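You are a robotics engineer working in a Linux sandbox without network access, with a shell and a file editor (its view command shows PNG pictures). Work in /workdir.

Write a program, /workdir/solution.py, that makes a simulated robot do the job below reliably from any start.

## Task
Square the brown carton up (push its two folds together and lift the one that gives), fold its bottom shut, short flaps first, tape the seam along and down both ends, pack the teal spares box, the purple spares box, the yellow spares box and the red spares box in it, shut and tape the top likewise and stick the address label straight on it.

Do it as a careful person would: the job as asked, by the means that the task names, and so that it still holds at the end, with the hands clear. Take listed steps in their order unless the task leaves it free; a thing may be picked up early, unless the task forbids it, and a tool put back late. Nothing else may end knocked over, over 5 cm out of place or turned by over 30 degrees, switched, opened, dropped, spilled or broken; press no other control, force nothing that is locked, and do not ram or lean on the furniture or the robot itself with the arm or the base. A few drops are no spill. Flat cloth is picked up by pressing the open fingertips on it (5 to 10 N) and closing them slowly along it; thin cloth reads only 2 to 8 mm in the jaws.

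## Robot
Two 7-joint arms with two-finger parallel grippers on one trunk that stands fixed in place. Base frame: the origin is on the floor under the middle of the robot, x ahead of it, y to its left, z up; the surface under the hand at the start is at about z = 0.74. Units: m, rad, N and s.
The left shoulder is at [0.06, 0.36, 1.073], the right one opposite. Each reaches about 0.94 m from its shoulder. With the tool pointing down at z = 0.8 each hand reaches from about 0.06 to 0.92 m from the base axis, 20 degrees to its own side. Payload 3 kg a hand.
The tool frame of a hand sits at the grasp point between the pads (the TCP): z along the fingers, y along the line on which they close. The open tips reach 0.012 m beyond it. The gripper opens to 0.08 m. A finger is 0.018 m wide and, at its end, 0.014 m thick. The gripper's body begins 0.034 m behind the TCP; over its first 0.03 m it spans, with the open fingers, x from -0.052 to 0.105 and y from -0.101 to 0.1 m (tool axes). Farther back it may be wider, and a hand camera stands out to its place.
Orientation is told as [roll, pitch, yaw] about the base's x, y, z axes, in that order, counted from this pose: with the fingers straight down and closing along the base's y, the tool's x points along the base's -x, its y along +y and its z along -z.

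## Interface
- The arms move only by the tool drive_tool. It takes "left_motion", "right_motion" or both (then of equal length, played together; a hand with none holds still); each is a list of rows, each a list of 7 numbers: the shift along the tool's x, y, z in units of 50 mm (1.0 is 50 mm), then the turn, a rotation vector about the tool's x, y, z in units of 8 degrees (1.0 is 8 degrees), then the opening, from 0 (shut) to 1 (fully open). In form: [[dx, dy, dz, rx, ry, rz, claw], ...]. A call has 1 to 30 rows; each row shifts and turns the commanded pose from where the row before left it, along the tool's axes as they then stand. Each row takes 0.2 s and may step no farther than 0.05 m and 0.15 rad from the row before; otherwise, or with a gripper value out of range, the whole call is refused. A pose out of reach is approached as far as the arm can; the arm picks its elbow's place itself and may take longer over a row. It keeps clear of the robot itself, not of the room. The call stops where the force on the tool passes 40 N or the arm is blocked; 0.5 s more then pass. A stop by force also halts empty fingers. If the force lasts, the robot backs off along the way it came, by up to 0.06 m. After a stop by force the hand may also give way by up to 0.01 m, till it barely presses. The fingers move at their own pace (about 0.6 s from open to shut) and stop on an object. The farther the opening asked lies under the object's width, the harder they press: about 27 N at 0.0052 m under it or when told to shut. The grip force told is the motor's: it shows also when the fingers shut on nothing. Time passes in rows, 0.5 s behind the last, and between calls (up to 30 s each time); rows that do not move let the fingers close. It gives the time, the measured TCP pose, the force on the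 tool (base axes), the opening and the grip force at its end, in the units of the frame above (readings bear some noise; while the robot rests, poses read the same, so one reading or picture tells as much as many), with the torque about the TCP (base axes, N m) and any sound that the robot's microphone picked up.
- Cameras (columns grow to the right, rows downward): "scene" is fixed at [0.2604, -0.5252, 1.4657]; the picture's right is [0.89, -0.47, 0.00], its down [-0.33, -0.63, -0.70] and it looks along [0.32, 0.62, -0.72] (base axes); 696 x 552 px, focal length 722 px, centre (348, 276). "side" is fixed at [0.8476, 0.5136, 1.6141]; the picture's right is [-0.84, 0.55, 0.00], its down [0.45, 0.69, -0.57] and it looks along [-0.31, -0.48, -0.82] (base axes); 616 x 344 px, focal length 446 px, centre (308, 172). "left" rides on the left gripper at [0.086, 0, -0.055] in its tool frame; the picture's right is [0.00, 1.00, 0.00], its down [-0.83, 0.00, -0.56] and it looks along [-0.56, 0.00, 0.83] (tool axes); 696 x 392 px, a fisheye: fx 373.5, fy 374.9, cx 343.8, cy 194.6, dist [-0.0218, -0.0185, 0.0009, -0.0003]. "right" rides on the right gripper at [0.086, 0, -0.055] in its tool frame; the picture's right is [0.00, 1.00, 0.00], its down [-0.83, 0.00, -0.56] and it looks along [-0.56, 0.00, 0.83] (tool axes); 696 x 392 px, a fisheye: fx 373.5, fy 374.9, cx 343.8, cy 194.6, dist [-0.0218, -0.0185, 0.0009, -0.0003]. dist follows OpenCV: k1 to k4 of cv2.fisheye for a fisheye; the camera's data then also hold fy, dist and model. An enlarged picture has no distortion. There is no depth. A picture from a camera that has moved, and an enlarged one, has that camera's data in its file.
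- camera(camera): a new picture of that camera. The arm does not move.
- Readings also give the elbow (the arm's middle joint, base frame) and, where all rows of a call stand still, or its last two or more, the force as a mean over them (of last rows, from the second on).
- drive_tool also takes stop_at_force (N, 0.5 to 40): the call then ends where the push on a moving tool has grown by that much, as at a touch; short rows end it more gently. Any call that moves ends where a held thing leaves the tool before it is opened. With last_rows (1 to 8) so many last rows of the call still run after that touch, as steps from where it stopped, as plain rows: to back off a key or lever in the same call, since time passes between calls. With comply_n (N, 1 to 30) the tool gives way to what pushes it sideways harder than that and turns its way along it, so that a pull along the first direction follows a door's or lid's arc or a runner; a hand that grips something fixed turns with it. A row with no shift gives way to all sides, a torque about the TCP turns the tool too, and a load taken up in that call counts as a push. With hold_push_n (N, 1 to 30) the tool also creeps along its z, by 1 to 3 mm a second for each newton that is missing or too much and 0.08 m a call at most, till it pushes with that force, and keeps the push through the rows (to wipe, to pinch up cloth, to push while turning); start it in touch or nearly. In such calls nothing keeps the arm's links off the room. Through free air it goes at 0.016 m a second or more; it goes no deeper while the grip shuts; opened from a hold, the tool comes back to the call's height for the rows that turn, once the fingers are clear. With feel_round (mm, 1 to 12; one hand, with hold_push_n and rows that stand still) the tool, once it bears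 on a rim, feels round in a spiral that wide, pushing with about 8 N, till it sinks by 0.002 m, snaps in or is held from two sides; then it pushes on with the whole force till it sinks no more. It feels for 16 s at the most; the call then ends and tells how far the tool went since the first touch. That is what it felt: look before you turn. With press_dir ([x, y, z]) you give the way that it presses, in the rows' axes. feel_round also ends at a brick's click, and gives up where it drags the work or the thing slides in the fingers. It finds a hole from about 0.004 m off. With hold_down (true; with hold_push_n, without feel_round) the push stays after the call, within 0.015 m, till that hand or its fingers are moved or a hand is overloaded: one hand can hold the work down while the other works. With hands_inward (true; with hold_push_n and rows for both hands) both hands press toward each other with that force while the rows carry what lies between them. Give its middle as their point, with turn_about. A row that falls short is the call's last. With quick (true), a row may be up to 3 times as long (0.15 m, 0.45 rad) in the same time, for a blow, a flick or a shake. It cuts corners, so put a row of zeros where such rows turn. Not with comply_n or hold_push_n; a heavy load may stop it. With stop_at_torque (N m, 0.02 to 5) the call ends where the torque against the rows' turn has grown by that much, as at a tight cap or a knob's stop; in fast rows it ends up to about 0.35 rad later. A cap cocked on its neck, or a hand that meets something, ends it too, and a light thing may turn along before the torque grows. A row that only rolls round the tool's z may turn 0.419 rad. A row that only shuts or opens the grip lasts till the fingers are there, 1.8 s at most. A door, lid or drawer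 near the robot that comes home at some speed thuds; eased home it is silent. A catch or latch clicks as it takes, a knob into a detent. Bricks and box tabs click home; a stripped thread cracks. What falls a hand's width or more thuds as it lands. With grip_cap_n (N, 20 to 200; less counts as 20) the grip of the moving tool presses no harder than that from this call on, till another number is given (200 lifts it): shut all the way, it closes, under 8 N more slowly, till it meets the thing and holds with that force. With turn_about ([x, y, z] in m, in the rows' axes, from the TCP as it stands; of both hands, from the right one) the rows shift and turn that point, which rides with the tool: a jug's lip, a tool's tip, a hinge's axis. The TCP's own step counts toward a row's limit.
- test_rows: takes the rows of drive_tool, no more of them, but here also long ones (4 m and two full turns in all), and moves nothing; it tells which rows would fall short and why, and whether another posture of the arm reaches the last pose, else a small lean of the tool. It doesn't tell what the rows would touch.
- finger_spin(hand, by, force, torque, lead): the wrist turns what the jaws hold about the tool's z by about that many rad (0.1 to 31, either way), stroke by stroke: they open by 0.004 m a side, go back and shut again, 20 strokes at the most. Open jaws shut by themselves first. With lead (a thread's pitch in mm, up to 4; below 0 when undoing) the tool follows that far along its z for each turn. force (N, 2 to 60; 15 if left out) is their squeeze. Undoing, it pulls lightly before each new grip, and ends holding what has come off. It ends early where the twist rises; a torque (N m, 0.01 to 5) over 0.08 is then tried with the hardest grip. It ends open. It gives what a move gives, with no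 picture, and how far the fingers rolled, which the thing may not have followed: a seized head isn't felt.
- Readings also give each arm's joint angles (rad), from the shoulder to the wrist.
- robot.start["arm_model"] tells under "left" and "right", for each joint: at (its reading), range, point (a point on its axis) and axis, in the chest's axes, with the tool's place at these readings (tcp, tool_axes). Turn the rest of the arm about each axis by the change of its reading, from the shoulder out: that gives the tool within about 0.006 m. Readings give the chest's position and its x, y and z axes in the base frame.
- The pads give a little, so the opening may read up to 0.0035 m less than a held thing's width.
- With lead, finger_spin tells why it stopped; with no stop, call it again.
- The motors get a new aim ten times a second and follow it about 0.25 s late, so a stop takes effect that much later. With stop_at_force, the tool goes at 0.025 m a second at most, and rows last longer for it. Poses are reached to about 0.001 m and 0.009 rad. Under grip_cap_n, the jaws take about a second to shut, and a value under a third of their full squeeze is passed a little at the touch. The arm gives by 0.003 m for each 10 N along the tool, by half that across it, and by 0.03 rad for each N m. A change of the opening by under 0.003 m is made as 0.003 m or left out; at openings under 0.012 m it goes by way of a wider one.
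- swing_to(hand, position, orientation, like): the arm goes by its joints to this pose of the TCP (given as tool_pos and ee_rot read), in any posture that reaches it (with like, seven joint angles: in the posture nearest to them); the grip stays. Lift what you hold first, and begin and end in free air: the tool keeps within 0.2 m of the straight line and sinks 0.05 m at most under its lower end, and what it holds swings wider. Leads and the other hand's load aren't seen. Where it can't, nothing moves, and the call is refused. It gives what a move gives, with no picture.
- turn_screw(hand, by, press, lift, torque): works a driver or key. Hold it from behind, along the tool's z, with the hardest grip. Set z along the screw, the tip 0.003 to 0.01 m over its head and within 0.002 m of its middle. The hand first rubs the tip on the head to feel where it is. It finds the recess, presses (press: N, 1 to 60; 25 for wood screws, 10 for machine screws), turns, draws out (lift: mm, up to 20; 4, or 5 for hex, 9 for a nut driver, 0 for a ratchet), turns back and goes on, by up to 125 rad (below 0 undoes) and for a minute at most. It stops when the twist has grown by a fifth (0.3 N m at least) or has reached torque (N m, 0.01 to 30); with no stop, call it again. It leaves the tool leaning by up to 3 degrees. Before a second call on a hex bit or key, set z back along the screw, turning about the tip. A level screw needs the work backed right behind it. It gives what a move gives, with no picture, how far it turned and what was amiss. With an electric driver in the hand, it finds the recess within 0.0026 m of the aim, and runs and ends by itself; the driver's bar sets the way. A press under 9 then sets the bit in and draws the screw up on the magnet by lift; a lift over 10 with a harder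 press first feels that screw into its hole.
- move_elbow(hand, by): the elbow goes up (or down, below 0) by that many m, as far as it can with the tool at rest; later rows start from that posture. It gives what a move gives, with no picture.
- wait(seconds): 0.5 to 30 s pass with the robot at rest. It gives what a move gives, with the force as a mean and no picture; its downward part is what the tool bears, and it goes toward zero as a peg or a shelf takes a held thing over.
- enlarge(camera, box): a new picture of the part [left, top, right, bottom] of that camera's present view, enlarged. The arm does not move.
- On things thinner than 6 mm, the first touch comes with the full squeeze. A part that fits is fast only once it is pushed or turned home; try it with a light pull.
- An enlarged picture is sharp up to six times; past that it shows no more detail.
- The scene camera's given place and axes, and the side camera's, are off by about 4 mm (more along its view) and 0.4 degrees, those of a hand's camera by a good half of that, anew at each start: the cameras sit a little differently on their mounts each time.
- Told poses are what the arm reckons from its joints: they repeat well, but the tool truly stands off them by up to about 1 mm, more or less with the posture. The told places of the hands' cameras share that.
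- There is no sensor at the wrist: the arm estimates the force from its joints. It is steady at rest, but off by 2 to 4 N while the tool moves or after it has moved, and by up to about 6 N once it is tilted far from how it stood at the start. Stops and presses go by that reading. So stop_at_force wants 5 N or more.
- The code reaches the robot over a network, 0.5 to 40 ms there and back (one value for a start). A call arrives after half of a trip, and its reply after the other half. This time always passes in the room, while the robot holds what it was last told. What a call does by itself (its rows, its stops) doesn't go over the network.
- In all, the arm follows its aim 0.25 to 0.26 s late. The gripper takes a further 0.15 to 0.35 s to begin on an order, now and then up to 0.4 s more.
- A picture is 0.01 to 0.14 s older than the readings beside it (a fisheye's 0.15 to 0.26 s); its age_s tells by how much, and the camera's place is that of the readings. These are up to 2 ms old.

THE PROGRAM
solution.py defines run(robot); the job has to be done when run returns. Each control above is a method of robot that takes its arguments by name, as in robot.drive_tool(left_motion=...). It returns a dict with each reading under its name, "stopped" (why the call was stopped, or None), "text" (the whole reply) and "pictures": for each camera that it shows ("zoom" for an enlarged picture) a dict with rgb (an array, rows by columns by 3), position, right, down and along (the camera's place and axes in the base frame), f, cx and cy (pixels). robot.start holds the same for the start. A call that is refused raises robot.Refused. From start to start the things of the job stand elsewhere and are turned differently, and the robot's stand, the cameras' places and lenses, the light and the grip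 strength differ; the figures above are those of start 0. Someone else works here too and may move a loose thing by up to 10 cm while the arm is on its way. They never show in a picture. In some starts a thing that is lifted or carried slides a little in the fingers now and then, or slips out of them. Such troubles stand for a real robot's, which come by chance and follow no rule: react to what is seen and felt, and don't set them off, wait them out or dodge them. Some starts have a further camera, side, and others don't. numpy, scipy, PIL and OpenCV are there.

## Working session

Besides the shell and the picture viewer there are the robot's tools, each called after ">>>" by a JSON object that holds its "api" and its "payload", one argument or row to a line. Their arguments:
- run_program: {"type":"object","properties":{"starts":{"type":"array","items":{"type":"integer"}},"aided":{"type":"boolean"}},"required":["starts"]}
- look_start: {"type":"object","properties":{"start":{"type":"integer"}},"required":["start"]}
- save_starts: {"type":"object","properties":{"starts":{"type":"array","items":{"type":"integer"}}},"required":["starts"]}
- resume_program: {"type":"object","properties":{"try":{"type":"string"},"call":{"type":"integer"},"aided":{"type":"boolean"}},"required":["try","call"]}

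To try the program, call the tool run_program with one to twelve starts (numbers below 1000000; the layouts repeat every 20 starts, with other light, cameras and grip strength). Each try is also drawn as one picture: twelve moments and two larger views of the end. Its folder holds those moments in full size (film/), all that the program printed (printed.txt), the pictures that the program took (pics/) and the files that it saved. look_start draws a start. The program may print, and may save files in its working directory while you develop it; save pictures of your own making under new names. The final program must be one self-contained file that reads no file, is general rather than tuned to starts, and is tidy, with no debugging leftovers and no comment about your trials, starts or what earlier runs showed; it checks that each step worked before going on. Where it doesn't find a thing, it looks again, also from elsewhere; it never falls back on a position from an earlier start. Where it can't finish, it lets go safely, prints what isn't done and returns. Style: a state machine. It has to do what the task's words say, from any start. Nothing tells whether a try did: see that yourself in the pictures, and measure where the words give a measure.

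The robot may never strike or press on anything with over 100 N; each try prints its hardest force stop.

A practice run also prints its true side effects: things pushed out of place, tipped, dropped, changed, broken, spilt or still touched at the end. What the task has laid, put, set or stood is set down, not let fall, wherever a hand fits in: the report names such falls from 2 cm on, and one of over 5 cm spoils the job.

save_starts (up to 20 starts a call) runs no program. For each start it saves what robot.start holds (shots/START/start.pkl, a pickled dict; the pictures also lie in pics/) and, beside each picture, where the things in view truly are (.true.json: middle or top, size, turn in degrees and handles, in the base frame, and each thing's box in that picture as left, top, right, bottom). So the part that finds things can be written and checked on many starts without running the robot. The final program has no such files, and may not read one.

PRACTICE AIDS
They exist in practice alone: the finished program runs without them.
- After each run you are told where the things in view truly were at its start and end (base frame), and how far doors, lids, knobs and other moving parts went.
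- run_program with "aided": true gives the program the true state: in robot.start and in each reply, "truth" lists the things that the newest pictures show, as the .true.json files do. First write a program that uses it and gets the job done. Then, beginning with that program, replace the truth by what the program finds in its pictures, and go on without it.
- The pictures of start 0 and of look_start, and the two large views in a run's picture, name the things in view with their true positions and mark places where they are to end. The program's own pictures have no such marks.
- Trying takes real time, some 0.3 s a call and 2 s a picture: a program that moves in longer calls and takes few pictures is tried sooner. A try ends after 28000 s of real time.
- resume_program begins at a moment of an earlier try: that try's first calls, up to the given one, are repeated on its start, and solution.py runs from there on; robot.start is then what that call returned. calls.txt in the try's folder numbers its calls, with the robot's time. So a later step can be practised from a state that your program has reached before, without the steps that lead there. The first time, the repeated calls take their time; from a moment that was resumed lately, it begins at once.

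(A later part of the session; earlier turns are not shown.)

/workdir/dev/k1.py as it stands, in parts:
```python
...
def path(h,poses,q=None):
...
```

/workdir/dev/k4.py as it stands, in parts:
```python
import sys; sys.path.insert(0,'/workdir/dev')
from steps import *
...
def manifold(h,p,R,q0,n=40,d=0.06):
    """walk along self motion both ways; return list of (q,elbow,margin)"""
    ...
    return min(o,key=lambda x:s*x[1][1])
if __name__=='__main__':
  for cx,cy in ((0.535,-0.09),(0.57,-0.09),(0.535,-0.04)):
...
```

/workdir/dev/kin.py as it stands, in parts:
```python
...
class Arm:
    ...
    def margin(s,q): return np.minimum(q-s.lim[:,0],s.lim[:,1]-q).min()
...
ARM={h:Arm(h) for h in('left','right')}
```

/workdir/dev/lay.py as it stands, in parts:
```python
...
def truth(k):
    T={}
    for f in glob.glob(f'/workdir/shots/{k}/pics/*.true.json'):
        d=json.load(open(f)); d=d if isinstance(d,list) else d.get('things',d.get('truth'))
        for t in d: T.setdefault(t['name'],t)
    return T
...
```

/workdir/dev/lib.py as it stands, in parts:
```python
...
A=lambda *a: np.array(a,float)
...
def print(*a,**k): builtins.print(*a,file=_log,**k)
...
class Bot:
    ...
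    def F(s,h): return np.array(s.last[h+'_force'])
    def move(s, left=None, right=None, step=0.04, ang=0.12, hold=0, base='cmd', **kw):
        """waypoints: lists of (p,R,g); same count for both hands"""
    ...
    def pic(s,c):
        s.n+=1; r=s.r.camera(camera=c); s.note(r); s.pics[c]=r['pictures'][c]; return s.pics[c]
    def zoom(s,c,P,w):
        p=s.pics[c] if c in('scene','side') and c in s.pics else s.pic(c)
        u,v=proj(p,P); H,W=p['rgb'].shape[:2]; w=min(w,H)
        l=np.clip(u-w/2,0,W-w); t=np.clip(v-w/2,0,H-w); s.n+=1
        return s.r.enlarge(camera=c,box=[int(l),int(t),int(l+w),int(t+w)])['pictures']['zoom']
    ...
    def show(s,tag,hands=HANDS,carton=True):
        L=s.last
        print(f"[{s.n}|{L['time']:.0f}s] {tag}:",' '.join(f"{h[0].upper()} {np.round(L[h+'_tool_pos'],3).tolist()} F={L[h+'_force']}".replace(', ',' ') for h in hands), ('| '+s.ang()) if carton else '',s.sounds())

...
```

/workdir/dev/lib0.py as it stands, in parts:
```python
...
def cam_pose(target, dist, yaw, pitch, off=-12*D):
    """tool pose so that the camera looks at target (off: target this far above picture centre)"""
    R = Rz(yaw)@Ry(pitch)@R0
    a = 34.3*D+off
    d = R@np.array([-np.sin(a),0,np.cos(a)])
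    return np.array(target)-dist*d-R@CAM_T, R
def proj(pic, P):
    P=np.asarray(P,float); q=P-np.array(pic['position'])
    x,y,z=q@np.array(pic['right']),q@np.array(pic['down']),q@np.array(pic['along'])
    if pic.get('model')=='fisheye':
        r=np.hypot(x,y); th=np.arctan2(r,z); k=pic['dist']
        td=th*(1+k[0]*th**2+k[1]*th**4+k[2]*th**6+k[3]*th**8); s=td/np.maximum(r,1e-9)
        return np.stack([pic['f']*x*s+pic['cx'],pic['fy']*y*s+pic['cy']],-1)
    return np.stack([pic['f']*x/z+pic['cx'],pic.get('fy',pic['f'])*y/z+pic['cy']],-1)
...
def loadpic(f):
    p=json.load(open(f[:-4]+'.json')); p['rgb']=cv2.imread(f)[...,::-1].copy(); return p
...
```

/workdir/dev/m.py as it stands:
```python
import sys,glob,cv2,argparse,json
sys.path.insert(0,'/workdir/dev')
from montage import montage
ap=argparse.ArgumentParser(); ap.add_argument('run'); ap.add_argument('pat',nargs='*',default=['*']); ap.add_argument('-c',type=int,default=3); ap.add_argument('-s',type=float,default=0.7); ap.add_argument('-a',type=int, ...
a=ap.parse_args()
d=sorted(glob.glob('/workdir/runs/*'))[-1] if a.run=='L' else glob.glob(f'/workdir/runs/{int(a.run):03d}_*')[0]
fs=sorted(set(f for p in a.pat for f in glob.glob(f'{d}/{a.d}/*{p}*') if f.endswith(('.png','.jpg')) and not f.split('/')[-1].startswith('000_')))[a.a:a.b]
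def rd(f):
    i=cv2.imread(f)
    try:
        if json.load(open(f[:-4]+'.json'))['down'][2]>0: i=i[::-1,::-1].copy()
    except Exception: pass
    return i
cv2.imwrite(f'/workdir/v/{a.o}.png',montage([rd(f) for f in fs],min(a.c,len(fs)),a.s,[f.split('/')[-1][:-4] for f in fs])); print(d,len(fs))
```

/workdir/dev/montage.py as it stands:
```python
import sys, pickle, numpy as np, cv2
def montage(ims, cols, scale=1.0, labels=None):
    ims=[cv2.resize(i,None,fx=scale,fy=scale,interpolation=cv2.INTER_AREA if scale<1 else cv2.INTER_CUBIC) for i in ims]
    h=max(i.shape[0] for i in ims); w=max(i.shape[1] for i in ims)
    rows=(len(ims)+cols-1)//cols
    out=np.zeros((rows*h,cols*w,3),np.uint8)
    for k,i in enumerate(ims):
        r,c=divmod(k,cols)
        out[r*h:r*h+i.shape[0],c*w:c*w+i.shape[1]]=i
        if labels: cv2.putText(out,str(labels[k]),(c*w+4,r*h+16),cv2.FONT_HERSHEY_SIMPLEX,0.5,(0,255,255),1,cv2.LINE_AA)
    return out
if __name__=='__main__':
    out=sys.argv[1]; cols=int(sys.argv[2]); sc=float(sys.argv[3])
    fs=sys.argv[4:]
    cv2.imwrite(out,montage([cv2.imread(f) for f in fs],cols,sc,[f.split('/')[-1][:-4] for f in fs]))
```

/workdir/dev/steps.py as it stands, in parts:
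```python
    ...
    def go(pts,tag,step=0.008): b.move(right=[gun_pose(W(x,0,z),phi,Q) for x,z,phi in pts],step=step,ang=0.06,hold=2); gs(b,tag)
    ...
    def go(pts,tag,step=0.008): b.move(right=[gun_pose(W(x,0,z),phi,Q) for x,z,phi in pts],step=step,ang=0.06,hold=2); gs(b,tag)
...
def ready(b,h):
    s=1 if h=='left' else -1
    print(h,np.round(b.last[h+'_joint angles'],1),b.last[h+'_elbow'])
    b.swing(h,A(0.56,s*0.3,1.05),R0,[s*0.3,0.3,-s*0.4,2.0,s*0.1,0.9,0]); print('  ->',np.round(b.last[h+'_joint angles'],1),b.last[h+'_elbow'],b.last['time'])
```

>>> {"api": "resume_program", "payload": {
  "try": "060_start19",
  "call": 181,
  "aided": true
}}

```text
start 19: the program ran to its end; ended at 626 s after 52 calls; force stops 0; side effects: none; picture: runs/063_start19/film.png
truly, at the start (base frame, m): brown carton middle [0.573, -0.035, 0.742], turned -90.0 degrees; teal spares box middle [0.604, 0.352, 0.76], turned 169.0 degrees; brown carton inside top [0.528, -0.035, 0.823], turned -90.0 degrees; purple spares box middle [0.569, 0.201, 0.761], turned 141.0 degrees; yellow spares box middle [0.436, 0.169, 0.756], turned 78.0 degrees; red spares box middle [0.763, 0.076, 0.752], turned 166.0 degrees; address label middle [0.73, 0.215, 0.815], turned -90.0 degrees; brown carton back wall middle [0.573, -0.195, 0.751], turned to 178.0 degrees (shut 90.0, open 0.0); brown carton back top flap middle [0.664, -0.195, 0.751], turned to 0.0 degrees (shut 90.0, open 0.0); brown carton back bottom flap middle [0.482, -0.195, 0.751], turned to 0.0 degrees (shut 90.0, open 0.0); brown carton front top flap middle [0.664, -0.035, 0.742], turned to 0.0 degrees (shut 90.0, open 0.0); brown carton left wall middle [0.573, -0.005, 0.748], turned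 to 2.0 degrees (shut 90.0, open 0.0); brown carton left top flap middle [0.66, -0.005, 0.748], turned to 0.0 degrees (shut 90.0, open 0.0); red tape gun middle [0.604, -0.441, 0.769], turned 10.0 degrees; brown carton front bottom flap middle [0.482, -0.035, 0.742], turned to 0.0 degrees (shut 90.0, open 0.0); brown carton left bottom flap middle [0.486, -0.005, 0.748], turned to 0.0 degrees (shut 90.0, open 0.0)
truly, at the end (base frame, m): brown carton middle [0.495, -0.021, 0.792], turned 29.0 degrees; address label middle [0.73, 0.215, 0.815], turned -90.0 degrees; brown carton front top flap middle [0.515, -0.057, 0.843], turned to 90.3 degrees (shut 90.0, open 0.0); red tape gun middle [0.603, -0.44, 0.769], turned 10.0 degrees; brown carton left top flap middle [0.473, -0.126, 0.839], turned to 90.0 degrees (shut 90.0, open 0.0); brown carton right top flap middle [0.598, -0.058, 0.839], turned to 90.0 degrees (shut 90.0, open 0.0); brown carton back top flap middle [0.557, -0.127, 0.843], turned to 90.1 degrees (shut 90.0, open 0.0); brown carton right wall middle [0.634, -0.038, 0.792], turned to 89.0 degrees (shut 90.0, open 0.0); brown carton left wall middle [0.438, -0.147, 0.792], turned to 89.0 degrees (shut 90.0, open 0.0); brown carton back wall middle [0.577, -0.163, 0.792], turned to 91.0 degrees (shut 90.0, open 0.0); label feeder middle [0.756, 0.215, 0.777], turned -90.0 degrees
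truly, parts that move: brown carton back wall turns from 90 (shut) to 0 (open) degrees: 178 at the start, 91 to 178 on the way, 91 at the end; brown carton back top flap turns from 90 (shut) to 0 (open) degrees: 0 at the start, -14.8 to 90.3 on the way, 90.1 at the end; brown carton back bottom flap turns from 90 (shut) to 0 (open) degrees: 0 at the start, 0 to 90 on the way, 90 at the end; brown carton front top flap turns from 90 (shut) to 0 (open) degrees: 0 at the start, -14.3 to 90.3 on the way, 90.3 at the end; brown carton left wall turns from 90 (shut) to 0 (open) degrees: 2 at the start, 2 to 89 on the way, 89 at the end; brown carton left top flap turns from 90 (shut) to 0 (open) degrees: 0 at the start, 0 to 140 on the way, 90 at the end; brown carton front bottom flap turns from 90 (shut) to 0 (open) degrees: 0 at the start, 0 to 90.2 on the way, 90 at the end; brown carton left bottom flap turns from 90 (shut) to 0 (open) degrees: 0 at the start, 0 to 89.9 on the way, 89.7 at the end
```

```bash
cd /workdir; dev/L | cut -c1-200; rm v/m.png; python3 dev/m.py L -c 4 -s 0.55 -a 1
```

```text
== /workdir/runs/063_start19
right [-2.3  0.4  2.4  2.4 -0.3  1.   0.3] [0.0529, -0.4519, 1.386]
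  -> [-0.  -0.1  0.1  2.2  0.   1.   0.1] [0.1081, -0.35, 1.396] 523.1
   call 3 r p=[0.56 -0.47 1.02] el=[0.13 -0.38 1.39] q=[-0.2 -0.0 -0.1 2.3 0.0 0.9 -0.4]
   call 4 r p=[0.56 -0.47 0.8] el=[0.26 -0.39 1.33] q=[-0.1 0.4 -0.1 2.3 0.1 0.4 -0.4]
   call 5 r p=[0.56 -0.47 0.77] el=[0.28 -0.39 1.31] q=[-0.1 0.5 -0.1 2.3 0.1 0.3 -0.5]
   call 6 r p=[0.56 -0.47 0.77] el=[0.28 -0.39 1.31] q=[-0.1 0.5 -0.1 2.3 0.1 0.3 -0.5]
gun c=[-45.  18.  -0.] F=[ 0.7 -0.9 -0.8] T=[0.12, -0.11, 0.01]
   call 7 r p=[0.56 -0.47 0.82] el=[0.25 -0.38 1.34] q=[-0.1 0.4 -0.1 2.3 0.1 0.4 -0.4]
   call 8 r p=[0.56 -0.47 1.07] el=[0.11 -0.37 1.4] q=[-0.1 -0.1 -0.1 2.2 -0.0 1.1 -0.4]
[10|540s] hold: L [0.51 -0.107 0.858] F=[-0.7 -0.7 15.1] R [0.563 -0.466 1.069] F=[1.3 -0.8 -4.6] | rw? lw=89 bw=91 lb=89.7 rb? fb? bb=90 lt=90 rt=90 ft=90.3 bt=90.3 C=[0.495, -0.021, 0.792] yaw 29.0 
[-0.173, 0.789, 0.084, 1.297, 1.192, 2.075, 0.803] [0.339, -0.4022, 1.2379]
[13] before roller=[0.6516 -0.0278 0.7905] F=[1.0 2.0 -2.3] T=[0.06 0.03 0.07] w=0.0218 el=[0.38 -0.31 1.14] C=[0.495 -0.021 0.792] [-45.0, 17.0, 0.0] 
[14] far roller=[0.645 -0.0313 0.7899] F=[5.5 4.4 -2.5] T=[0.4 -0.77 -0.03] w=0.0218 el=[0.37 -0.31 1.16] C=[0.495 -0.021 0.792] [-45.0, 17.0, 0.0] ['rip']
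   push 0.006 4.780428175997046
[16] up roller=[0.645 -0.0314 0.7975] F=[4.8 2.9 -3.4] T=[0.43 -0.6 -0.11] w=0.0218 el=[0.37 -0.31 1.16] C=[0.495 -0.021 0.792] [-44.0, 18.0, -0.0] ['snap, rip']
   push 4.041109732235916
[17] up roller=[0.645 -0.0319 0.8056] F=[5.5 4.6 -3.1] T=[0.46 -0.42 -0.01] w=0.0218 el=[0.37 -0.31 1.17] C=[0.495 -0.021 0.792] [-45.0, 18.0, -0.0] ['rip']
   push 3.250542290948995
[18] up roller=[0.6449 -0.0317 0.8151] F=[5.2 4.2 -2.6] T=[0.39 -0.57 0.06] w=0.0218 el=[0.37 -0.31 1.17] C=[0.495 -0.021 0.792] [-45.0, 18.0, -1.0] 
   push 3.787916317965079
[19] up roller=[0.6448 -0.0317 0.8294] F=[4.2 3.6 -2.5] T=[0.43 -0.63 0.04] w=0.0218 el=[0.37 -0.31 1.18] C=[0.495 -0.021 0.792] [-45.0, 18.0, -1.0] ['rip']
   push 4.188155297134964
[20] over roller=[0.5948 -0.0583 0.8565] F=[2.3 1.2 9.2] T=[-0.08 0.54 -0.09] w=0.0218 el=[0.33 -0.33 1.25] C=[0.495 -0.021 0.792] [-45.0, 17.0, -1.0] ['rip, rip']
[22|564s] left on: L [0.508 -0.041 0.86] F=[-3.9 2.0 19.2] R [0.64 -0.034 1.038] F=[1.8 1.7 8.8] | rw=89 lw=89 bw? lb? rb=89.7 fb=90 bb? lt=90 rt=90 ft=90.3 bt=90.3 C=[0.495, -0.021, 0.792] yaw 29.0 t
[23] top roller=[0.5374 -0.0895 0.8567] F=[2.6 3.3 10.0] T=[0.39 -0.25 0.09] w=0.0218 el=[0.25 -0.35 1.34] C=[0.495 -0.021 0.792] [-45.0, 18.0, -0.0] ['rip, rip, rip']
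[24] top roller=[0.4837 -0.1211 0.8529] F=[1.7 1.2 1.0] T=[0.13 -0.23 -0.05] w=0.0224 el=[0.19 -0.37 1.37] C=[0.495 -0.021 0.792] [-44.0, 19.0, -1.0] ['rip, rip']
[25] top roller=[0.4456 -0.1416 0.8527] F=[1.6 1.7 1.3] T=[0.2 -0.21 0.02] w=0.0222 el=[0.17 -0.38 1.38] C=[0.495 -0.021 0.792] [-45.0, 19.0, -1.0] ['rip, rip, rip']
[26] corner roller=[0.4234 -0.1539 0.8405] F=[1.4 2.7 -2.0] T=[-0.1 0.18 -0.04] w=0.0218 el=[0.17 -0.38 1.38] C=[0.495 -0.021 0.792] [-44.0, 17.0, -0.0] 
[27] near roller=[0.4252 -0.1511 0.8333] F=[-3.8 -1.6 -3.4] T=[-0.32 0.89 0.07] w=0.0218 el=[0.18 -0.38 1.38] C=[0.495 -0.021 0.792] [-45.0, 17.0, -1.0] ['rip']
   push 0.006 6.076222530645595
[28] down roller=[0.4257 -0.151 0.8121] F=[-4.4 -0.3 -3.0] T=[-0.23 0.86 -0.03] w=0.022 el=[0.2 -0.39 1.37] C=[0.495 -0.021 0.792] [-45.0, 16.0, -1.0] ['rip']
[29] down roller=[0.4259 -0.151 0.7866] F=[-4.0 -0.9 -1.8] T=[-0.41 0.71 -0.04] w=0.022 el=[0.23 -0.39 1.35] C=[0.495 -0.021 0.792] [-45.0, 17.0, -1.0] ['rip, snap, rip']
[31] relieve roller=[0.4263 -0.1522 0.7903] F=[2.3 2.9 -2.7] T=[-0.06 0.34 0.04] w=0.022 el=[0.23 -0.39 1.35] C=[0.495 -0.021 0.792] [-45.0, 16.0, -1.0] 
[32] blade 0.006 roller=[0.4179 -0.1559 0.7928] F=[1.1 1.5 -2.8] T=[-0.09 0.25 -0.11] w=0.022 el=[0.2 -0.38 1.37] C=[0.495 -0.021 0.792] [-45.0, 17.0, -0.0] 
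[33] blade 0.003 roller=[0.4206 -0.1545 0.7924] F=[1.1 2.1 -3.1] T=[-0.05 0.25 -0.05] w=0.022 el=[0.2 -0.38 1.37] C=[0.495 -0.021 0.792] [-45.0, 18.0, -1.0] 
[34] blade 0.0 roller=[0.4232 -0.1531 0.793] F=[0.5 2.2 -3.9] T=[0.03 0.22 -0.08] w=0.022 el=[0.2 -0.38 1.37] C=[0.495 -0.021 0.792] [-45.0, 17.0, -1.0] 
[35] blade -0.002 roller=[0.4239 -0.1532 0.792] F=[-0.1 0.1 -2.6] T=[-0.18 0.38 -0.02] w=0.022 el=[0.2 -0.38 1.37] C=[0.495 -0.021 0.792] [-45.0, 17.0, -1.0] ['snap']
[40] down roller=[0.751 -0.4645 0.7696] F=[0.8 -0.7 -4.3] T=[0.17 0.31 0.05] w=0.0218 el=[0.27 -0.42 1.31] C=[0.495 -0.021 0.792] [-45.0, 17.0, -1.0] 
[52|626s] end: L [0.439 0.083 0.996] F=[0.3 -1.1 0.3] R [0.563 -0.466 1.018] F=[0.8 -0.2 -1.0] | rw=89 lw=89 bw=91 lb? rb=89.7 fb? bb? lt=90 rt=90 ft=90.3 bt=90.1 C=[0.495, -0.021, 0.792] yaw 29.0 til
/workdir/runs/063_start19 6
```

View /workdir/v/m.png

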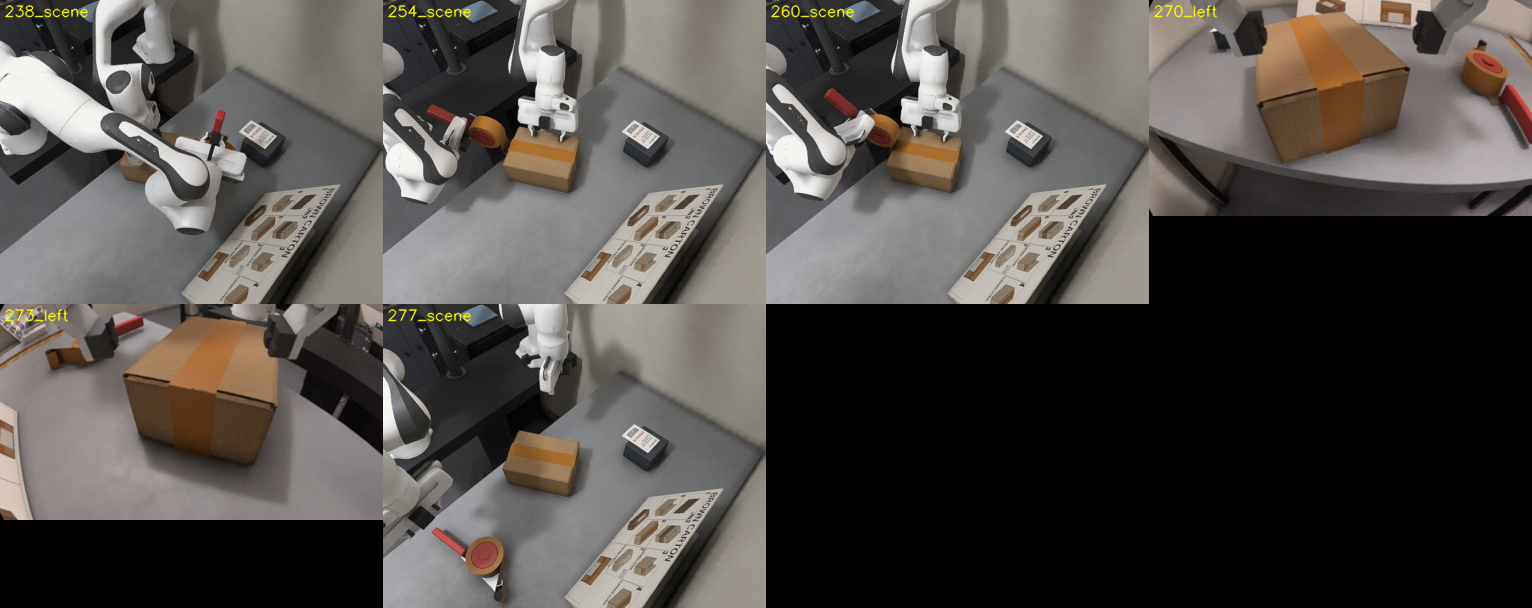

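```bash
cd /workdir; python3 - <<'E'
import sys; sys.path.insert(0,'dev')
from lay import truth
for k in (19,0):
    T=truth(k)
    for n,t in T.items():
        if 'label' in n: print({a:b for a,b in t.items()})
for k in range(20):
    t=truth(k).get('address label'); print(k,t and (t['centre'],t['yaw']),end='; ')
E
cat > dev/exp.py <<'E'
from steps import *
def main(b):
    L=A(0.73,0.215,0.815)
    ready(b,'left')
    for yaw,pitch,d in ((0,-20,0.2),(0,-50,0.16),(-60,-35,0.18)):
        p,R=cam_pose(L+A(-0.02,0,0),d,(yaw+180)*D if 0 else yaw*D,pitch*D,0); print(p)
        b.go('left',p,R,hold=1); b.zoom('left',L,330)
E
```

```text
{'name': 'address label', 'centre': [0.73, 0.215, 0.815], 'size': [0.076, 0.114, 0.0], 'yaw': -90.0, 'tilt': 0, 'foot_top_z': [0.814, 0.816], 'box': [319, 114, 337, 128]}
{'name': 'address label', 'centre': [0.673, 0.317, 0.815], 'size': [0.076, 0.114, 0.0], 'yaw': -72.0, 'tilt': 0, 'foot_top_z': [0.814, 0.816], 'box': [294, 267, 365, 342]}
0 ([0.673, 0.317, 0.815], -72.0); 1 ([0.766, 0.226, 0.815], -88.0); 2 ([0.721, 0.169, 0.815], -73.0); 3 ([0.73, 0.215, 0.815], -90.0); 4 ([0.702, 0.186, 0.815], -72.0); 5 ([0.703, 0.205, 0.815], -102.0); 6 ([0.759, 0.119, 0.815], -130.0); 7 ([0.713, 0.142, 0.815], -81.0); 8 ([0.698, 0.419, 0.815], -102.0); 9 ([0.556, 0.165, 0.815], -78.0); 10 ([0.762, 0.144, 0.815], -92.0); 11 ([0.708, 0.23, 0.815], -71.0); 12 ([0.68, 0.215, 0.815], -90.0); 13 ([0.68, 0.215, 0.815], -90.0); 14 ([0.779, 0.226, 0.815], -120.0); 15 ([0.669, 0.212, 0.815], -83.0); 16 ([0.635, 0.328, 0.815], -94.0); 17 ([0.749, 0.239, 0.815], -83.0); 18 ([0.739, 0.206, 0.815], -74.0); 19 ([0.73, 0.215, 0.815], -90.0); 
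```

>>> {"api": "resume_program", "payload": {
  "try": "063_start19",
  "call": 233,
  "aided": true
}}

```text
start 19: the program ran to its end; ended at 636 s after 10 calls; force stops 0; side effects: none; picture: runs/064_start19/film.png
truly, at the start (base frame, m): brown carton middle [0.573, -0.035, 0.742], turned -90.0 degrees; teal spares box middle [0.604, 0.352, 0.76], turned 169.0 degrees; brown carton inside top [0.528, -0.035, 0.823], turned -90.0 degrees; purple spares box middle [0.569, 0.201, 0.761], turned 141.0 degrees; yellow spares box middle [0.436, 0.169, 0.756], turned 78.0 degrees; red spares box middle [0.763, 0.076, 0.752], turned 166.0 degrees; address label middle [0.73, 0.215, 0.815], turned -90.0 degrees; brown carton back wall middle [0.573, -0.195, 0.751], turned to 178.0 degrees (shut 90.0, open 0.0); brown carton back top flap middle [0.664, -0.195, 0.751], turned to 0.0 degrees (shut 90.0, open 0.0); brown carton back bottom flap middle [0.482, -0.195, 0.751], turned to 0.0 degrees (shut 90.0, open 0.0); brown carton front top flap middle [0.664, -0.035, 0.742], turned to 0.0 degrees (shut 90.0, open 0.0); brown carton left wall middle [0.573, -0.005, 0.748], turned to 2.0 degrees (shut 90.0, open 0.0); brown carton left top flap middle [0.66, -0.005, 0.748], turned to 0.0 degrees (shut 90.0, open 0.0); red tape gun middle [0.604, -0.441, 0.769], turned 10.0 degrees; brown carton front bottom flap middle [0.482, -0.035, 0.742], turned to 0.0 degrees (shut 90.0, open 0.0); brown carton left bottom flap middle [0.486, -0.005, 0.748], turned to 0.0 degrees (shut 90.0, open 0.0)
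truly, at the end (base frame, m): brown carton middle [0.495, -0.021, 0.792], turned 29.0 degrees; yellow spares box middle [0.521, -0.061, 0.801], turned -151.0 degrees; address label middle [0.73, 0.215, 0.815], turned -90.0 degrees; label feeder middle [0.756, 0.215, 0.777], turned -90.0 degrees; red tape gun middle [0.604, -0.44, 0.769], turned 10.0 degrees; brown carton right wall middle [0.634, -0.037, 0.792], turned to 89.0 degrees (shut 90.0, open 0.0); brown carton right top flap middle [0.598, -0.058, 0.839], turned to 90.0 degrees (shut 90.0, open 0.0); brown carton right bottom flap middle [0.598, -0.058, 0.745], turned to 89.7 degrees (shut 90.0, open 0.0); brown carton front top flap middle [0.515, -0.057, 0.843], turned to 90.3 degrees (shut 90.0, open 0.0); brown carton back wall middle [0.577, -0.163, 0.792], turned to 91.0 degrees (shut 90.0, open 0.0); brown carton back top flap middle [0.557, -0.127, 0.843], turned to 90.1 degrees (shut 90.0, open 0.0); brown carton front bottom flap middle [0.515, -0.057, 0.742], turned to 90.0 degrees (shut 90.0, open 0.0); brown carton left top flap middle [0.474, -0.126, 0.839], turned to 90.0 degrees (shut 90.0, open 0.0); brown carton left wall middle [0.438, -0.147, 0.792], turned to 89.0 degrees (shut 90.0, open 0.0)
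truly, parts that move: brown carton back wall turns from 90 (shut) to 0 (open) degrees: 178 at the start, 91 to 178 on the way, 91 at the end; brown carton back top flap turns from 90 (shut) to 0 (open) degrees: 0 at the start, 0 to 90.3 on the way, 90.1 at the end; brown carton back bottom flap turns from 90 (shut) to 0 (open) degrees: 0 at the start, 0 to 0 on the way, 0 at the end; brown carton front top flap turns from 90 (shut) to 0 (open) degrees: 0 at the start, 0 to 90.3 on the way, 90.3 at the end; brown carton left wall turns from 90 (shut) to 0 (open) degrees: 2 at the start, 2 to 89 on the way, 89 at the end; brown carton left top flap turns from 90 (shut) to 0 (open) degrees: 0 at the start, 0 to 90 on the way, 90 at the end; brown carton front bottom flap turns from 90 (shut) to 0 (open) degrees: 0 at the start, 0 to 90 on the way, 90 at the end; brown carton left bottom flap turns from 90 (shut) to 0 (open) degrees: 0 at the start, 0 to 0 on the way, 0 at the end
```

```bash
cd /workdir; dev/L | cut -c1-200; rm v/m.png; python3 dev/m.py L zoom -c 3 -s 0.7
```

```text
== /workdir/runs/064_start19
left [ 0.3 -0.1  0.4  2.4  0.1  0.8  1.1] [0.0819, 0.3241, 1.3971]
  -> [ 0.2 -0.1 -0.1  2.2 -0.   1.   0.1] [0.1089, 0.357, 1.396] 628.1
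[0.6472 0.215  0.9094]
[0.6482 0.215  0.8614]
[0.6768 0.2725 0.8829]
/workdir/runs/064_start19 3
```

View /workdir/v/m.png

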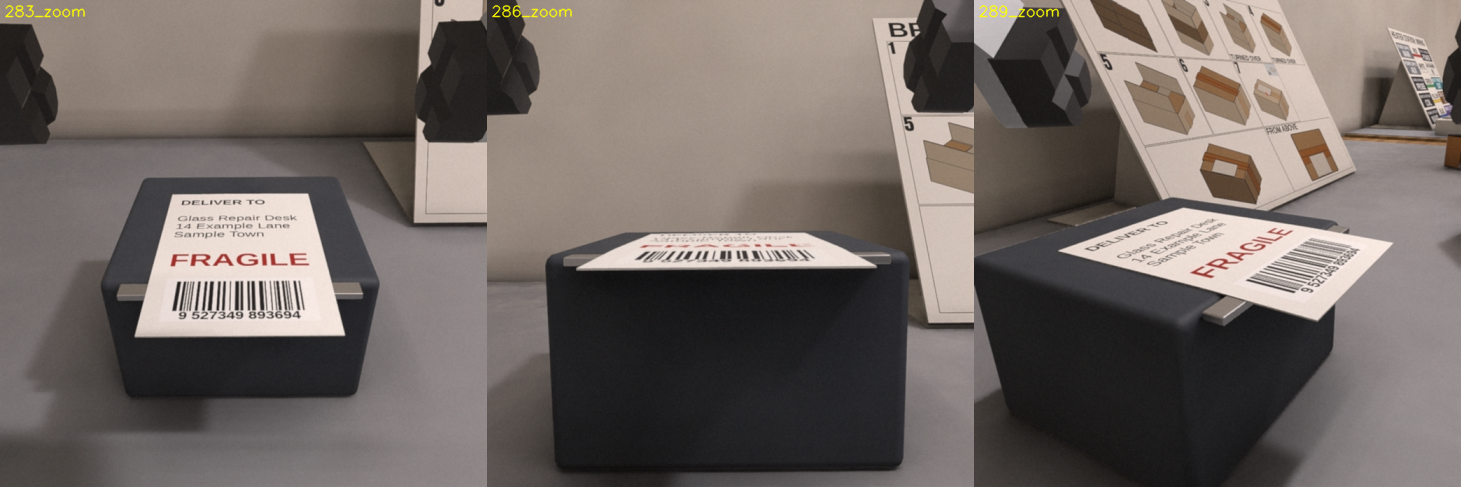

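```bash
cd /workdir; cat >> dev/steps.py <<'E'
def pinch_R(head,beta,side=1): return Rz(head)@Ry(-(90-beta)*D)@Rz(side*90*D)@R0
def lab(b):
    t=b.T['address label']; return f"label{'' if 'address label' in b.fresh else '(stale)'} {t['centre']} yaw {t['yaw']} tilt {t['tilt']} z {t['foot_top_z']} size {t['size']}"
def take_label(b,L,head,beta=45,side=1):
    R=pinch_R(head,beta,side); f=Rz(head)@A(1,0,0); tip=L-f*(0.057-0.016); p=tip-0.012*R[:,2]
    b.move(left=[(p-0.05*R[:,2]+A(0,0,0.08),R,0.5),(p-0.04*R[:,2],)]); b.move(left=[(p,)],step=0.01,hold=2); b.pic('left')
    b.move(left=[(p,R,0)],hold=4); print(b.last['left_grip_width'],lab(b),b.last['left_joint angles']); b.pic('left')
    for dz,dx in ((0.02,0.002),(0.05,0.015),(0.09,0.03),(0.14,0.03)):
        b.move(left=[(p+f*dx+A(0,0,dz),)],step=0.008,hold=2); b.show('lift',('left',),False); print(lab(b)); b.zoom('scene',L+A(0,0,0.04),200)
    b.pic('left')
E
cat > dev/exp.py <<'E'
from steps import *
def main(b):
    L=A(0.73,0.215,0.815); b.pic('scene')
    take_label(b,L,0)
E
```

```text
(no output)
```

>>> {"api": "resume_program", "payload": {
  "try": "064_start19",
  "call": 234,
  "aided": true
}}

```text
start 19: the program ran to its end; ended at 644 s after 15 calls; force stops 0; side effects: sc label is still touched; picture: runs/065_start19/film.png
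truly, at the start (base frame, m): brown carton middle [0.573, -0.035, 0.742], turned -90.0 degrees; teal spares box middle [0.604, 0.352, 0.76], turned 169.0 degrees; brown carton inside top [0.528, -0.035, 0.823], turned -90.0 degrees; purple spares box middle [0.569, 0.201, 0.761], turned 141.0 degrees; yellow spares box middle [0.436, 0.169, 0.756], turned 78.0 degrees; red spares box middle [0.763, 0.076, 0.752], turned 166.0 degrees; address label middle [0.73, 0.215, 0.815], turned -90.0 degrees; brown carton back wall middle [0.573, -0.195, 0.751], turned to 178.0 degrees (shut 90.0, open 0.0); brown carton back top flap middle [0.664, -0.195, 0.751], turned to 0.0 degrees (shut 90.0, open 0.0); brown carton back bottom flap middle [0.482, -0.195, 0.751], turned to 0.0 degrees (shut 90.0, open 0.0); brown carton front top flap middle [0.664, -0.035, 0.742], turned to 0.0 degrees (shut 90.0, open 0.0); brown carton left wall middle [0.573, -0.005, 0.748], turned to 2.0 degrees (shut 90.0, open 0.0); brown carton left top flap middle [0.66, -0.005, 0.748], turned to 0.0 degrees (shut 90.0, open 0.0); red tape gun middle [0.604, -0.441, 0.769], turned 10.0 degrees; brown carton front bottom flap middle [0.482, -0.035, 0.742], turned to 0.0 degrees (shut 90.0, open 0.0); brown carton left bottom flap middle [0.486, -0.005, 0.748], turned to 0.0 degrees (shut 90.0, open 0.0)
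truly, at the end (base frame, m): brown carton middle [0.495, -0.021, 0.792], turned 29.0 degrees; address label middle [0.742, 0.214, 0.919], turned -90.0 degrees; label feeder middle [0.756, 0.215, 0.777], turned -90.0 degrees; red tape gun middle [0.604, -0.44, 0.769], turned 10.0 degrees; brown carton right wall middle [0.634, -0.037, 0.792], turned to 89.0 degrees (shut 90.0, open 0.0); brown carton right top flap middle [0.598, -0.058, 0.839], turned to 90.0 degrees (shut 90.0, open 0.0); brown carton front top flap middle [0.515, -0.057, 0.843], turned to 90.3 degrees (shut 90.0, open 0.0); brown carton back wall middle [0.577, -0.163, 0.792], turned to 91.0 degrees (shut 90.0, open 0.0); brown carton back top flap middle [0.557, -0.127, 0.843], turned to 90.1 degrees (shut 90.0, open 0.0); brown carton left top flap middle [0.474, -0.126, 0.839], turned to 90.0 degrees (shut 90.0, open 0.0); brown carton left wall middle [0.438, -0.147, 0.792], turned to 89.0 degrees (shut 90.0, open 0.0)
truly, parts that move: brown carton back wall turns from 90 (shut) to 0 (open) degrees: 178 at the start, 91 to 178 on the way, 91 at the end; brown carton back top flap turns from 90 (shut) to 0 (open) degrees: 0 at the start, 0 to 90.1 on the way, 90.1 at the end; brown carton back bottom flap turns from 90 (shut) to 0 (open) degrees: 0 at the start, 0 to 0 on the way, 0 at the end; brown carton front top flap turns from 90 (shut) to 0 (open) degrees: 0 at the start, 0 to 90.3 on the way, 90.3 at the end; brown carton left wall turns from 90 (shut) to 0 (open) degrees: 2 at the start, 2 to 89 on the way, 89 at the end; brown carton left top flap turns from 90 (shut) to 0 (open) degrees: 0 at the start, 0 to 90 on the way, 90 at the end; brown carton front bottom flap turns from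 90 (shut) to 0 (open) degrees: 0 at the start, 0 to 0 on the way, 0 at the end; brown carton left bottom flap turns from 90 (shut) to 0 (open) degrees: 0 at the start, 0 to 0 on the way, 0 at the end
```

```bash
cd /workdir; dev/L | cut -c1-200; rm v/m.png; python3 dev/m.py L zoom left -c 4 -s 0.55
```

```text
== /workdir/runs/065_start19
  off left 0.010 0.03 []
0.0035 label [0.732, 0.215, 0.824] yaw -90.0 tilt 0 z [0.815, 0.834] size [0.076, 0.114, 0.0] [0.463, 0.695, -0.117, 2.213, 0.403, -0.571, 1.539]
[7|638s] lift: L [0.682 0.215 0.843] F=[-0.5 -0.9 -0.3]  
label [0.731, 0.215, 0.83] yaw -90.0 tilt 3 z [0.815, 0.844] size [0.076, 0.114, 0.0]
[9|640s] lift: L [0.695 0.215 0.873] F=[0.4 -1.0 -1.3]  
label [0.74, 0.215, 0.845] yaw -90.0 tilt 31 z [0.815, 0.874] size [0.076, 0.114, 0.0]
[11|642s] lift: L [0.71 0.214 0.913] F=[1.1 -0.9 -1.2]  
label [0.742, 0.214, 0.869] yaw -90.0 tilt 55 z [0.824, 0.915] size [0.076, 0.114, 0.0]
[13|644s] lift: L [0.71 0.214 0.963] F=[0.6 -0.7 -0.4]  
label [0.742, 0.214, 0.919] yaw -90.0 tilt 55 z [0.874, 0.965] size [0.076, 0.114, 0.0]
/workdir/runs/065_start19 7
```

View /workdir/v/m.png

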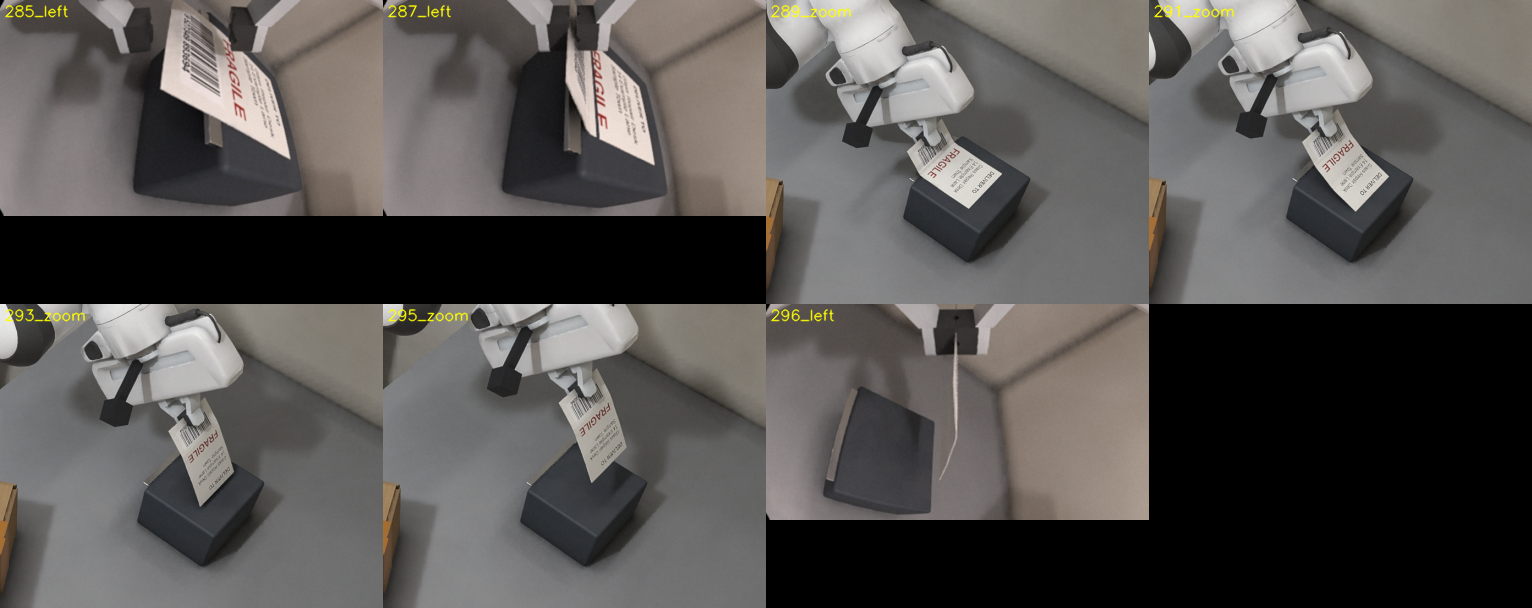

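```bash
cd /workdir; cat > /tmp/k6.py <<'E'
import sys; sys.path.insert(0,'/workdir/dev')
from k4 import *
from lay import truth
a=ARM['left']
def allsol(p,R):
    out=[]
    for q0 in ([0.4,0.6,-0.1,2.2,0.3,-0.4,1.5],[0.4,0.6,-0.1,2.2,3.0,0.6,-1.5],[0.4,0.6,-0.1,2.2,-3.0,0.6,-1.7]):
        for q,el,m in manifold('left',p,R,A(*q0),n=26,d=0.15):
            q=q.copy(); 
            q[4]=(q[4]+np.pi)%(2*np.pi)-np.pi; q[6]=(q[6]+0.785+np.pi)%(2*np.pi)-np.pi-0.785
            m=a.margin(q)
            if m>0.03 and el[1]<0.42 and el[2]>1.15: out.append((m,q,el))
    return out
def rep(p,R):
    o=allsol(p,R); s=''
    for name,f in (('n',lambda q:q[5]<0 and abs(q[4])<1.6),('+',lambda q:q[5]>0 and q[4]>0),('-',lambda q:q[5]>0 and q[4]<0)):
        c=[x for x in o if f(x[1])]
        if c: m,q,el=max(c,key=lambda x:x[0]); s+=f' {name} {m:.2f} y{el[1]:.2f}'
        else: s+=f' {name} none     '
    return s
if __name__=='__main__':
  for k in (0,1,2,6,8,9,11,14,16,19):
    t=truth(k)['address label']; head=(t['yaw']+90)*D; f=Rz(head)@A(1,0,0); s=''
    for beta in (40,50,60):
        R=pinch_R(head,beta); s+=' |'+rep(A(*t['centre'])-f*0.041-0.012*R[:,2],R)
    print(k,s)
  for yaw in (27,):
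    for beta in (30,45,60,75):
        R=pinch_R(yaw*D,beta); print(yaw,beta,rep(A(0.535,-0.09,0.87)+Rz(yaw*D)@A(-0.05,0.04,0),R))
E
time python3 /tmp/k6.py
```

```text
0  | n none      + 0.27 y0.06 - 0.52 y0.40 | n 0.15 y0.22 + 0.68 y0.10 - 0.76 y0.41 | n 0.55 y0.19 + 0.81 y0.12 - none     
1  | n 0.03 y0.20 + 0.37 y0.09 - 0.46 y0.41 | n 0.26 y0.24 + 0.72 y0.13 - 0.84 y0.38 | n 0.57 y0.22 + 0.80 y0.14 - 0.33 y0.41
2  | n 0.34 y0.08 + none      - 0.98 y0.25 | n 0.57 y0.17 + 0.60 y0.07 - 1.04 y0.32 | n none      + 0.57 y0.07 - 0.44 y0.25
6  | n 0.18 y0.42 + 0.72 y0.29 - none      | n 0.56 y0.33 + 0.98 y0.21 - none      | n none      + 0.96 y0.20 - 0.64 y0.38
8  | n none      + 0.44 y0.27 - none      | n none      + 0.72 y0.29 - none      | n 0.54 y0.41 + 0.91 y0.28 - none     
9  | n 0.14 y0.06 + 0.32 y0.05 - 0.66 y0.14 | n 0.23 y0.10 + 0.68 y0.06 - 0.68 y0.18 | n 0.56 y0.21 + 0.63 y0.10 - 0.63 y0.23
11  | n 0.24 y0.09 + none      - 0.85 y0.23 | n 0.57 y0.20 + 0.66 y0.08 - 0.98 y0.33 | n 0.06 y0.18 + 0.70 y0.09 - 0.44 y0.25
14  | n 0.08 y0.41 + 0.65 y0.30 - none      | n 0.44 y0.39 + 0.98 y0.23 - none      | n none      + 0.96 y0.23 - 0.61 y0.42
16  | n none      + 0.16 y0.06 - none      | n none      + 0.47 y0.08 - none      | n 0.21 y0.35 + 0.76 y0.22 - 0.58 y0.42
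19  | n none      + 0.29 y0.07 - 0.39 y0.41 | n 0.19 y0.23 + 0.73 y0.11 - 0.75 y0.41 | n 0.57 y0.20 + 0.84 y0.13 - 0.44 y0.40
27 30  n none      + 0.53 y0.06 - 1.06 y0.20
27 45  n none      + 0.49 y0.08 - 1.04 y0.25
27 60  n none      + 0.41 y0.11 - 1.03 y0.27
27 75  n none      + 0.31 y0.16 - 0.98 y0.30
real	0m3.763s
user	0m3.909s
sys	0m0.036s
```

```bash
cd /workdir; cat >> dev/steps.py <<'E'
def take_label2(b,L,head,beta=58,side=1):
    R=pinch_R(head,beta,side); f=Rz(head)@A(1,0,0); tip=L-f*(0.057-0.016); p=tip-0.012*R[:,2]
    b.move(left=[(p-0.05*R[:,2]+A(0,0,0.08),pinch_R(head,90,side),0.5),(p-0.05*R[:,2],R)]); b.move(left=[(p-f*0.002-A(0,0,0.006),)],step=0.01,hold=2); b.pic('left')
    b.move(left=[(p+A(0,0,0.004),R,0.25),(p+A(0,0,0.01),R,0)],step=0.002,hold=4); print(b.last['left_grip_width'],lab(b),b.last['left_joint angles']); b.pic('left')
    b.move(left=[(p+f*dx+A(0,0,dz),) for dz,dx in ((0.02,0.002),(0.05,0.015),(0.09,0.035),(0.14,0.04))],step=0.008,hold=2); b.show('lift',('left',),False); print(lab(b))
    b.pic('left')
def put_label(b,C,Q,head0,side=1,yl=0.039):
    W=lambda x,y,z: C+Q@A(x,y,z); head=np.arctan2(Q[1,0],Q[0,0]); b.trace=('left',)
    b.move(left=[(b.cmd['left'][0]+A(-0.03,0,0.06),pinch_R(head0,90,side)),(W(-0.01,yl,0.16),pinch_R(head,90,side))])
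    R=pinch_R(head,45,side); b.move(left=[(W(-0.005,yl,0.12),R)],hold=2); print(lab(b)); b.trace=()
    for x,z,be in ((-0.005,0.085,45),(-0.015,0.07,45),(-0.028,0.055,48),(-0.038,0.04,52),(-0.043,0.03,55)):
        b.move(left=[(W(x,yl,z),pinch_R(head,be,side))],step=0.005,hold=2); print(x,z,lab(b),b.F('left')); b.pic('left')
    b.zoom('scene',C,220)
E
cat > dev/exp.py <<'E'
from steps import *
def main(b):
    L=A(0.73,0.215,0.815); b.pic('scene')
    take_label2(b,L,0)
    C,Q=A(0.536,-0.092,0.845),Rz(29*D)
    put_label(b,C,Q,0)
E
```

```text
(no output)
```

>>> {"api": "resume_program", "payload": {
  "try": "064_start19",
  "call": 234,
  "aided": true
}}

```text
start 19: the program ran to its end; ended at 638 s after 6 calls; force stops 1, the hardest at 40 N; side effects: sc label is still touched; picture: runs/066_start19/film.png
truly, at the start (base frame, m): brown carton middle [0.573, -0.035, 0.742], turned -90.0 degrees; teal spares box middle [0.604, 0.352, 0.76], turned 169.0 degrees; brown carton inside top [0.528, -0.035, 0.823], turned -90.0 degrees; purple spares box middle [0.569, 0.201, 0.761], turned 141.0 degrees; yellow spares box middle [0.436, 0.169, 0.756], turned 78.0 degrees; red spares box middle [0.763, 0.076, 0.752], turned 166.0 degrees; address label middle [0.73, 0.215, 0.815], turned -90.0 degrees; brown carton back wall middle [0.573, -0.195, 0.751], turned to 178.0 degrees (shut 90.0, open 0.0); brown carton back top flap middle [0.664, -0.195, 0.751], turned to 0.0 degrees (shut 90.0, open 0.0); brown carton back bottom flap middle [0.482, -0.195, 0.751], turned to 0.0 degrees (shut 90.0, open 0.0); brown carton front top flap middle [0.664, -0.035, 0.742], turned to 0.0 degrees (shut 90.0, open 0.0); brown carton left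 wall middle [0.573, -0.005, 0.748], turned to 2.0 degrees (shut 90.0, open 0.0); brown carton left top flap middle [0.66, -0.005, 0.748], turned to 0.0 degrees (shut 90.0, open 0.0); red tape gun middle [0.604, -0.441, 0.769], turned 10.0 degrees; brown carton front bottom flap middle [0.482, -0.035, 0.742], turned to 0.0 degrees (shut 90.0, open 0.0); brown carton left bottom flap middle [0.486, -0.005, 0.748], turned to 0.0 degrees (shut 90.0, open 0.0)
truly, at the end (base frame, m): brown carton middle [0.495, -0.021, 0.792], turned 29.0 degrees; address label middle [0.707, 0.215, 0.852], turned -90.0 degrees; label feeder middle [0.756, 0.215, 0.777], turned -90.0 degrees; red tape gun middle [0.604, -0.44, 0.769], turned 10.0 degrees; brown carton right wall middle [0.634, -0.037, 0.792], turned to 89.0 degrees (shut 90.0, open 0.0); brown carton right top flap middle [0.598, -0.058, 0.839], turned to 90.0 degrees (shut 90.0, open 0.0); brown carton front top flap middle [0.515, -0.057, 0.843], turned to 90.3 degrees (shut 90.0, open 0.0); brown carton back top flap middle [0.557, -0.127, 0.843], turned to 90.1 degrees (shut 90.0, open 0.0); brown carton back wall middle [0.577, -0.163, 0.792], turned to 91.0 degrees (shut 90.0, open 0.0); brown carton left top flap middle [0.474, -0.126, 0.839], turned to 90.0 degrees (shut 90.0, open 0.0); brown carton left wall middle [0.438, -0.147, 0.792], turned to 89.0 degrees (shut 90.0, open 0.0); carton leaflet middle [0.974, -0.135, 0.873], turned -90.0 degrees
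truly, parts that move: brown carton back wall turns from 90 (shut) to 0 (open) degrees: 178 at the start, 91 to 178 on the way, 91 at the end; brown carton back top flap turns from 90 (shut) to 0 (open) degrees: 0 at the start, 0 to 90.1 on the way, 90.1 at the end; brown carton back bottom flap turns from 90 (shut) to 0 (open) degrees: 0 at the start, 0 to 0 on the way, 0 at the end; brown carton front top flap turns from 90 (shut) to 0 (open) degrees: 0 at the start, 0 to 90.3 on the way, 90.3 at the end; brown carton left wall turns from 90 (shut) to 0 (open) degrees: 2 at the start, 2 to 89 on the way, 89 at the end; brown carton left top flap turns from 90 (shut) to 0 (open) degrees: 0 at the start, 0 to 90 on the way, 90 at the end; brown carton front bottom flap turns from 90 (shut) to 0 (open) degrees: 0 at the start, 0 to 0 on the way, 0 at the end; brown carton left bottom flap turns from 90 (shut) to 0 (open) degrees: 0 at the start, 0 to 0 on the way, 0 at the end
```

```bash
cd /workdir; dev/L | cut -c1-200; rm v/m.png; python3 dev/m.py L zoom left -c 4 -s 0.55
```

```text
== /workdir/runs/066_start19
STOP stopped in row 13 (left hand): the force on the tool passed its limit at 40 N (the reading
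HALT
/workdir/runs/066_start19 1
```

View /workdir/v/m.png

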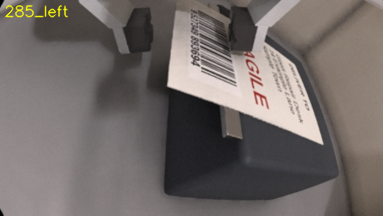

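```bash
cd /workdir; python3 - <<'E'
import sys; sys.path.insert(0,'dev')
from lib0 import *
ims=[]
for f in ('065_start19/pics/285_left','065_start19/pics/287_left','065_start19/pics/296_left'):
    p=loadpic('runs/'+f+'.png')
    xs=np.arange(0.64,0.82,0.0004); zs=np.arange(0.98,0.78,-0.0004)
    X,Z=np.meshgrid(xs,zs); P=np.stack([X,np.full_like(X,0.177),Z],-1)
    uv=proj(p,P).astype(np.float32); im=cv2.remap(p['rgb'][...,::-1].copy(),uv[...,0],uv[...,1],cv2.INTER_CUBIC)
    for x in np.arange(0.64,0.82,0.01): cv2.line(im,(int((x-0.64)/0.0004),0),(int((x-0.64)/0.0004),8 if round(x*100)%5 else 500),(0,255,0),1)
    for z in np.arange(0.78,0.98,0.01): cv2.line(im,(0,int((0.98-z)/0.0004)),(8 if round(z*100)%5 else 500,int((0.98-z)/0.0004)),(0,255,0),1)
    ims.append(im)
cv2.imwrite('v/m.png',np.hstack(ims))
E
```

```text
(no output)
```

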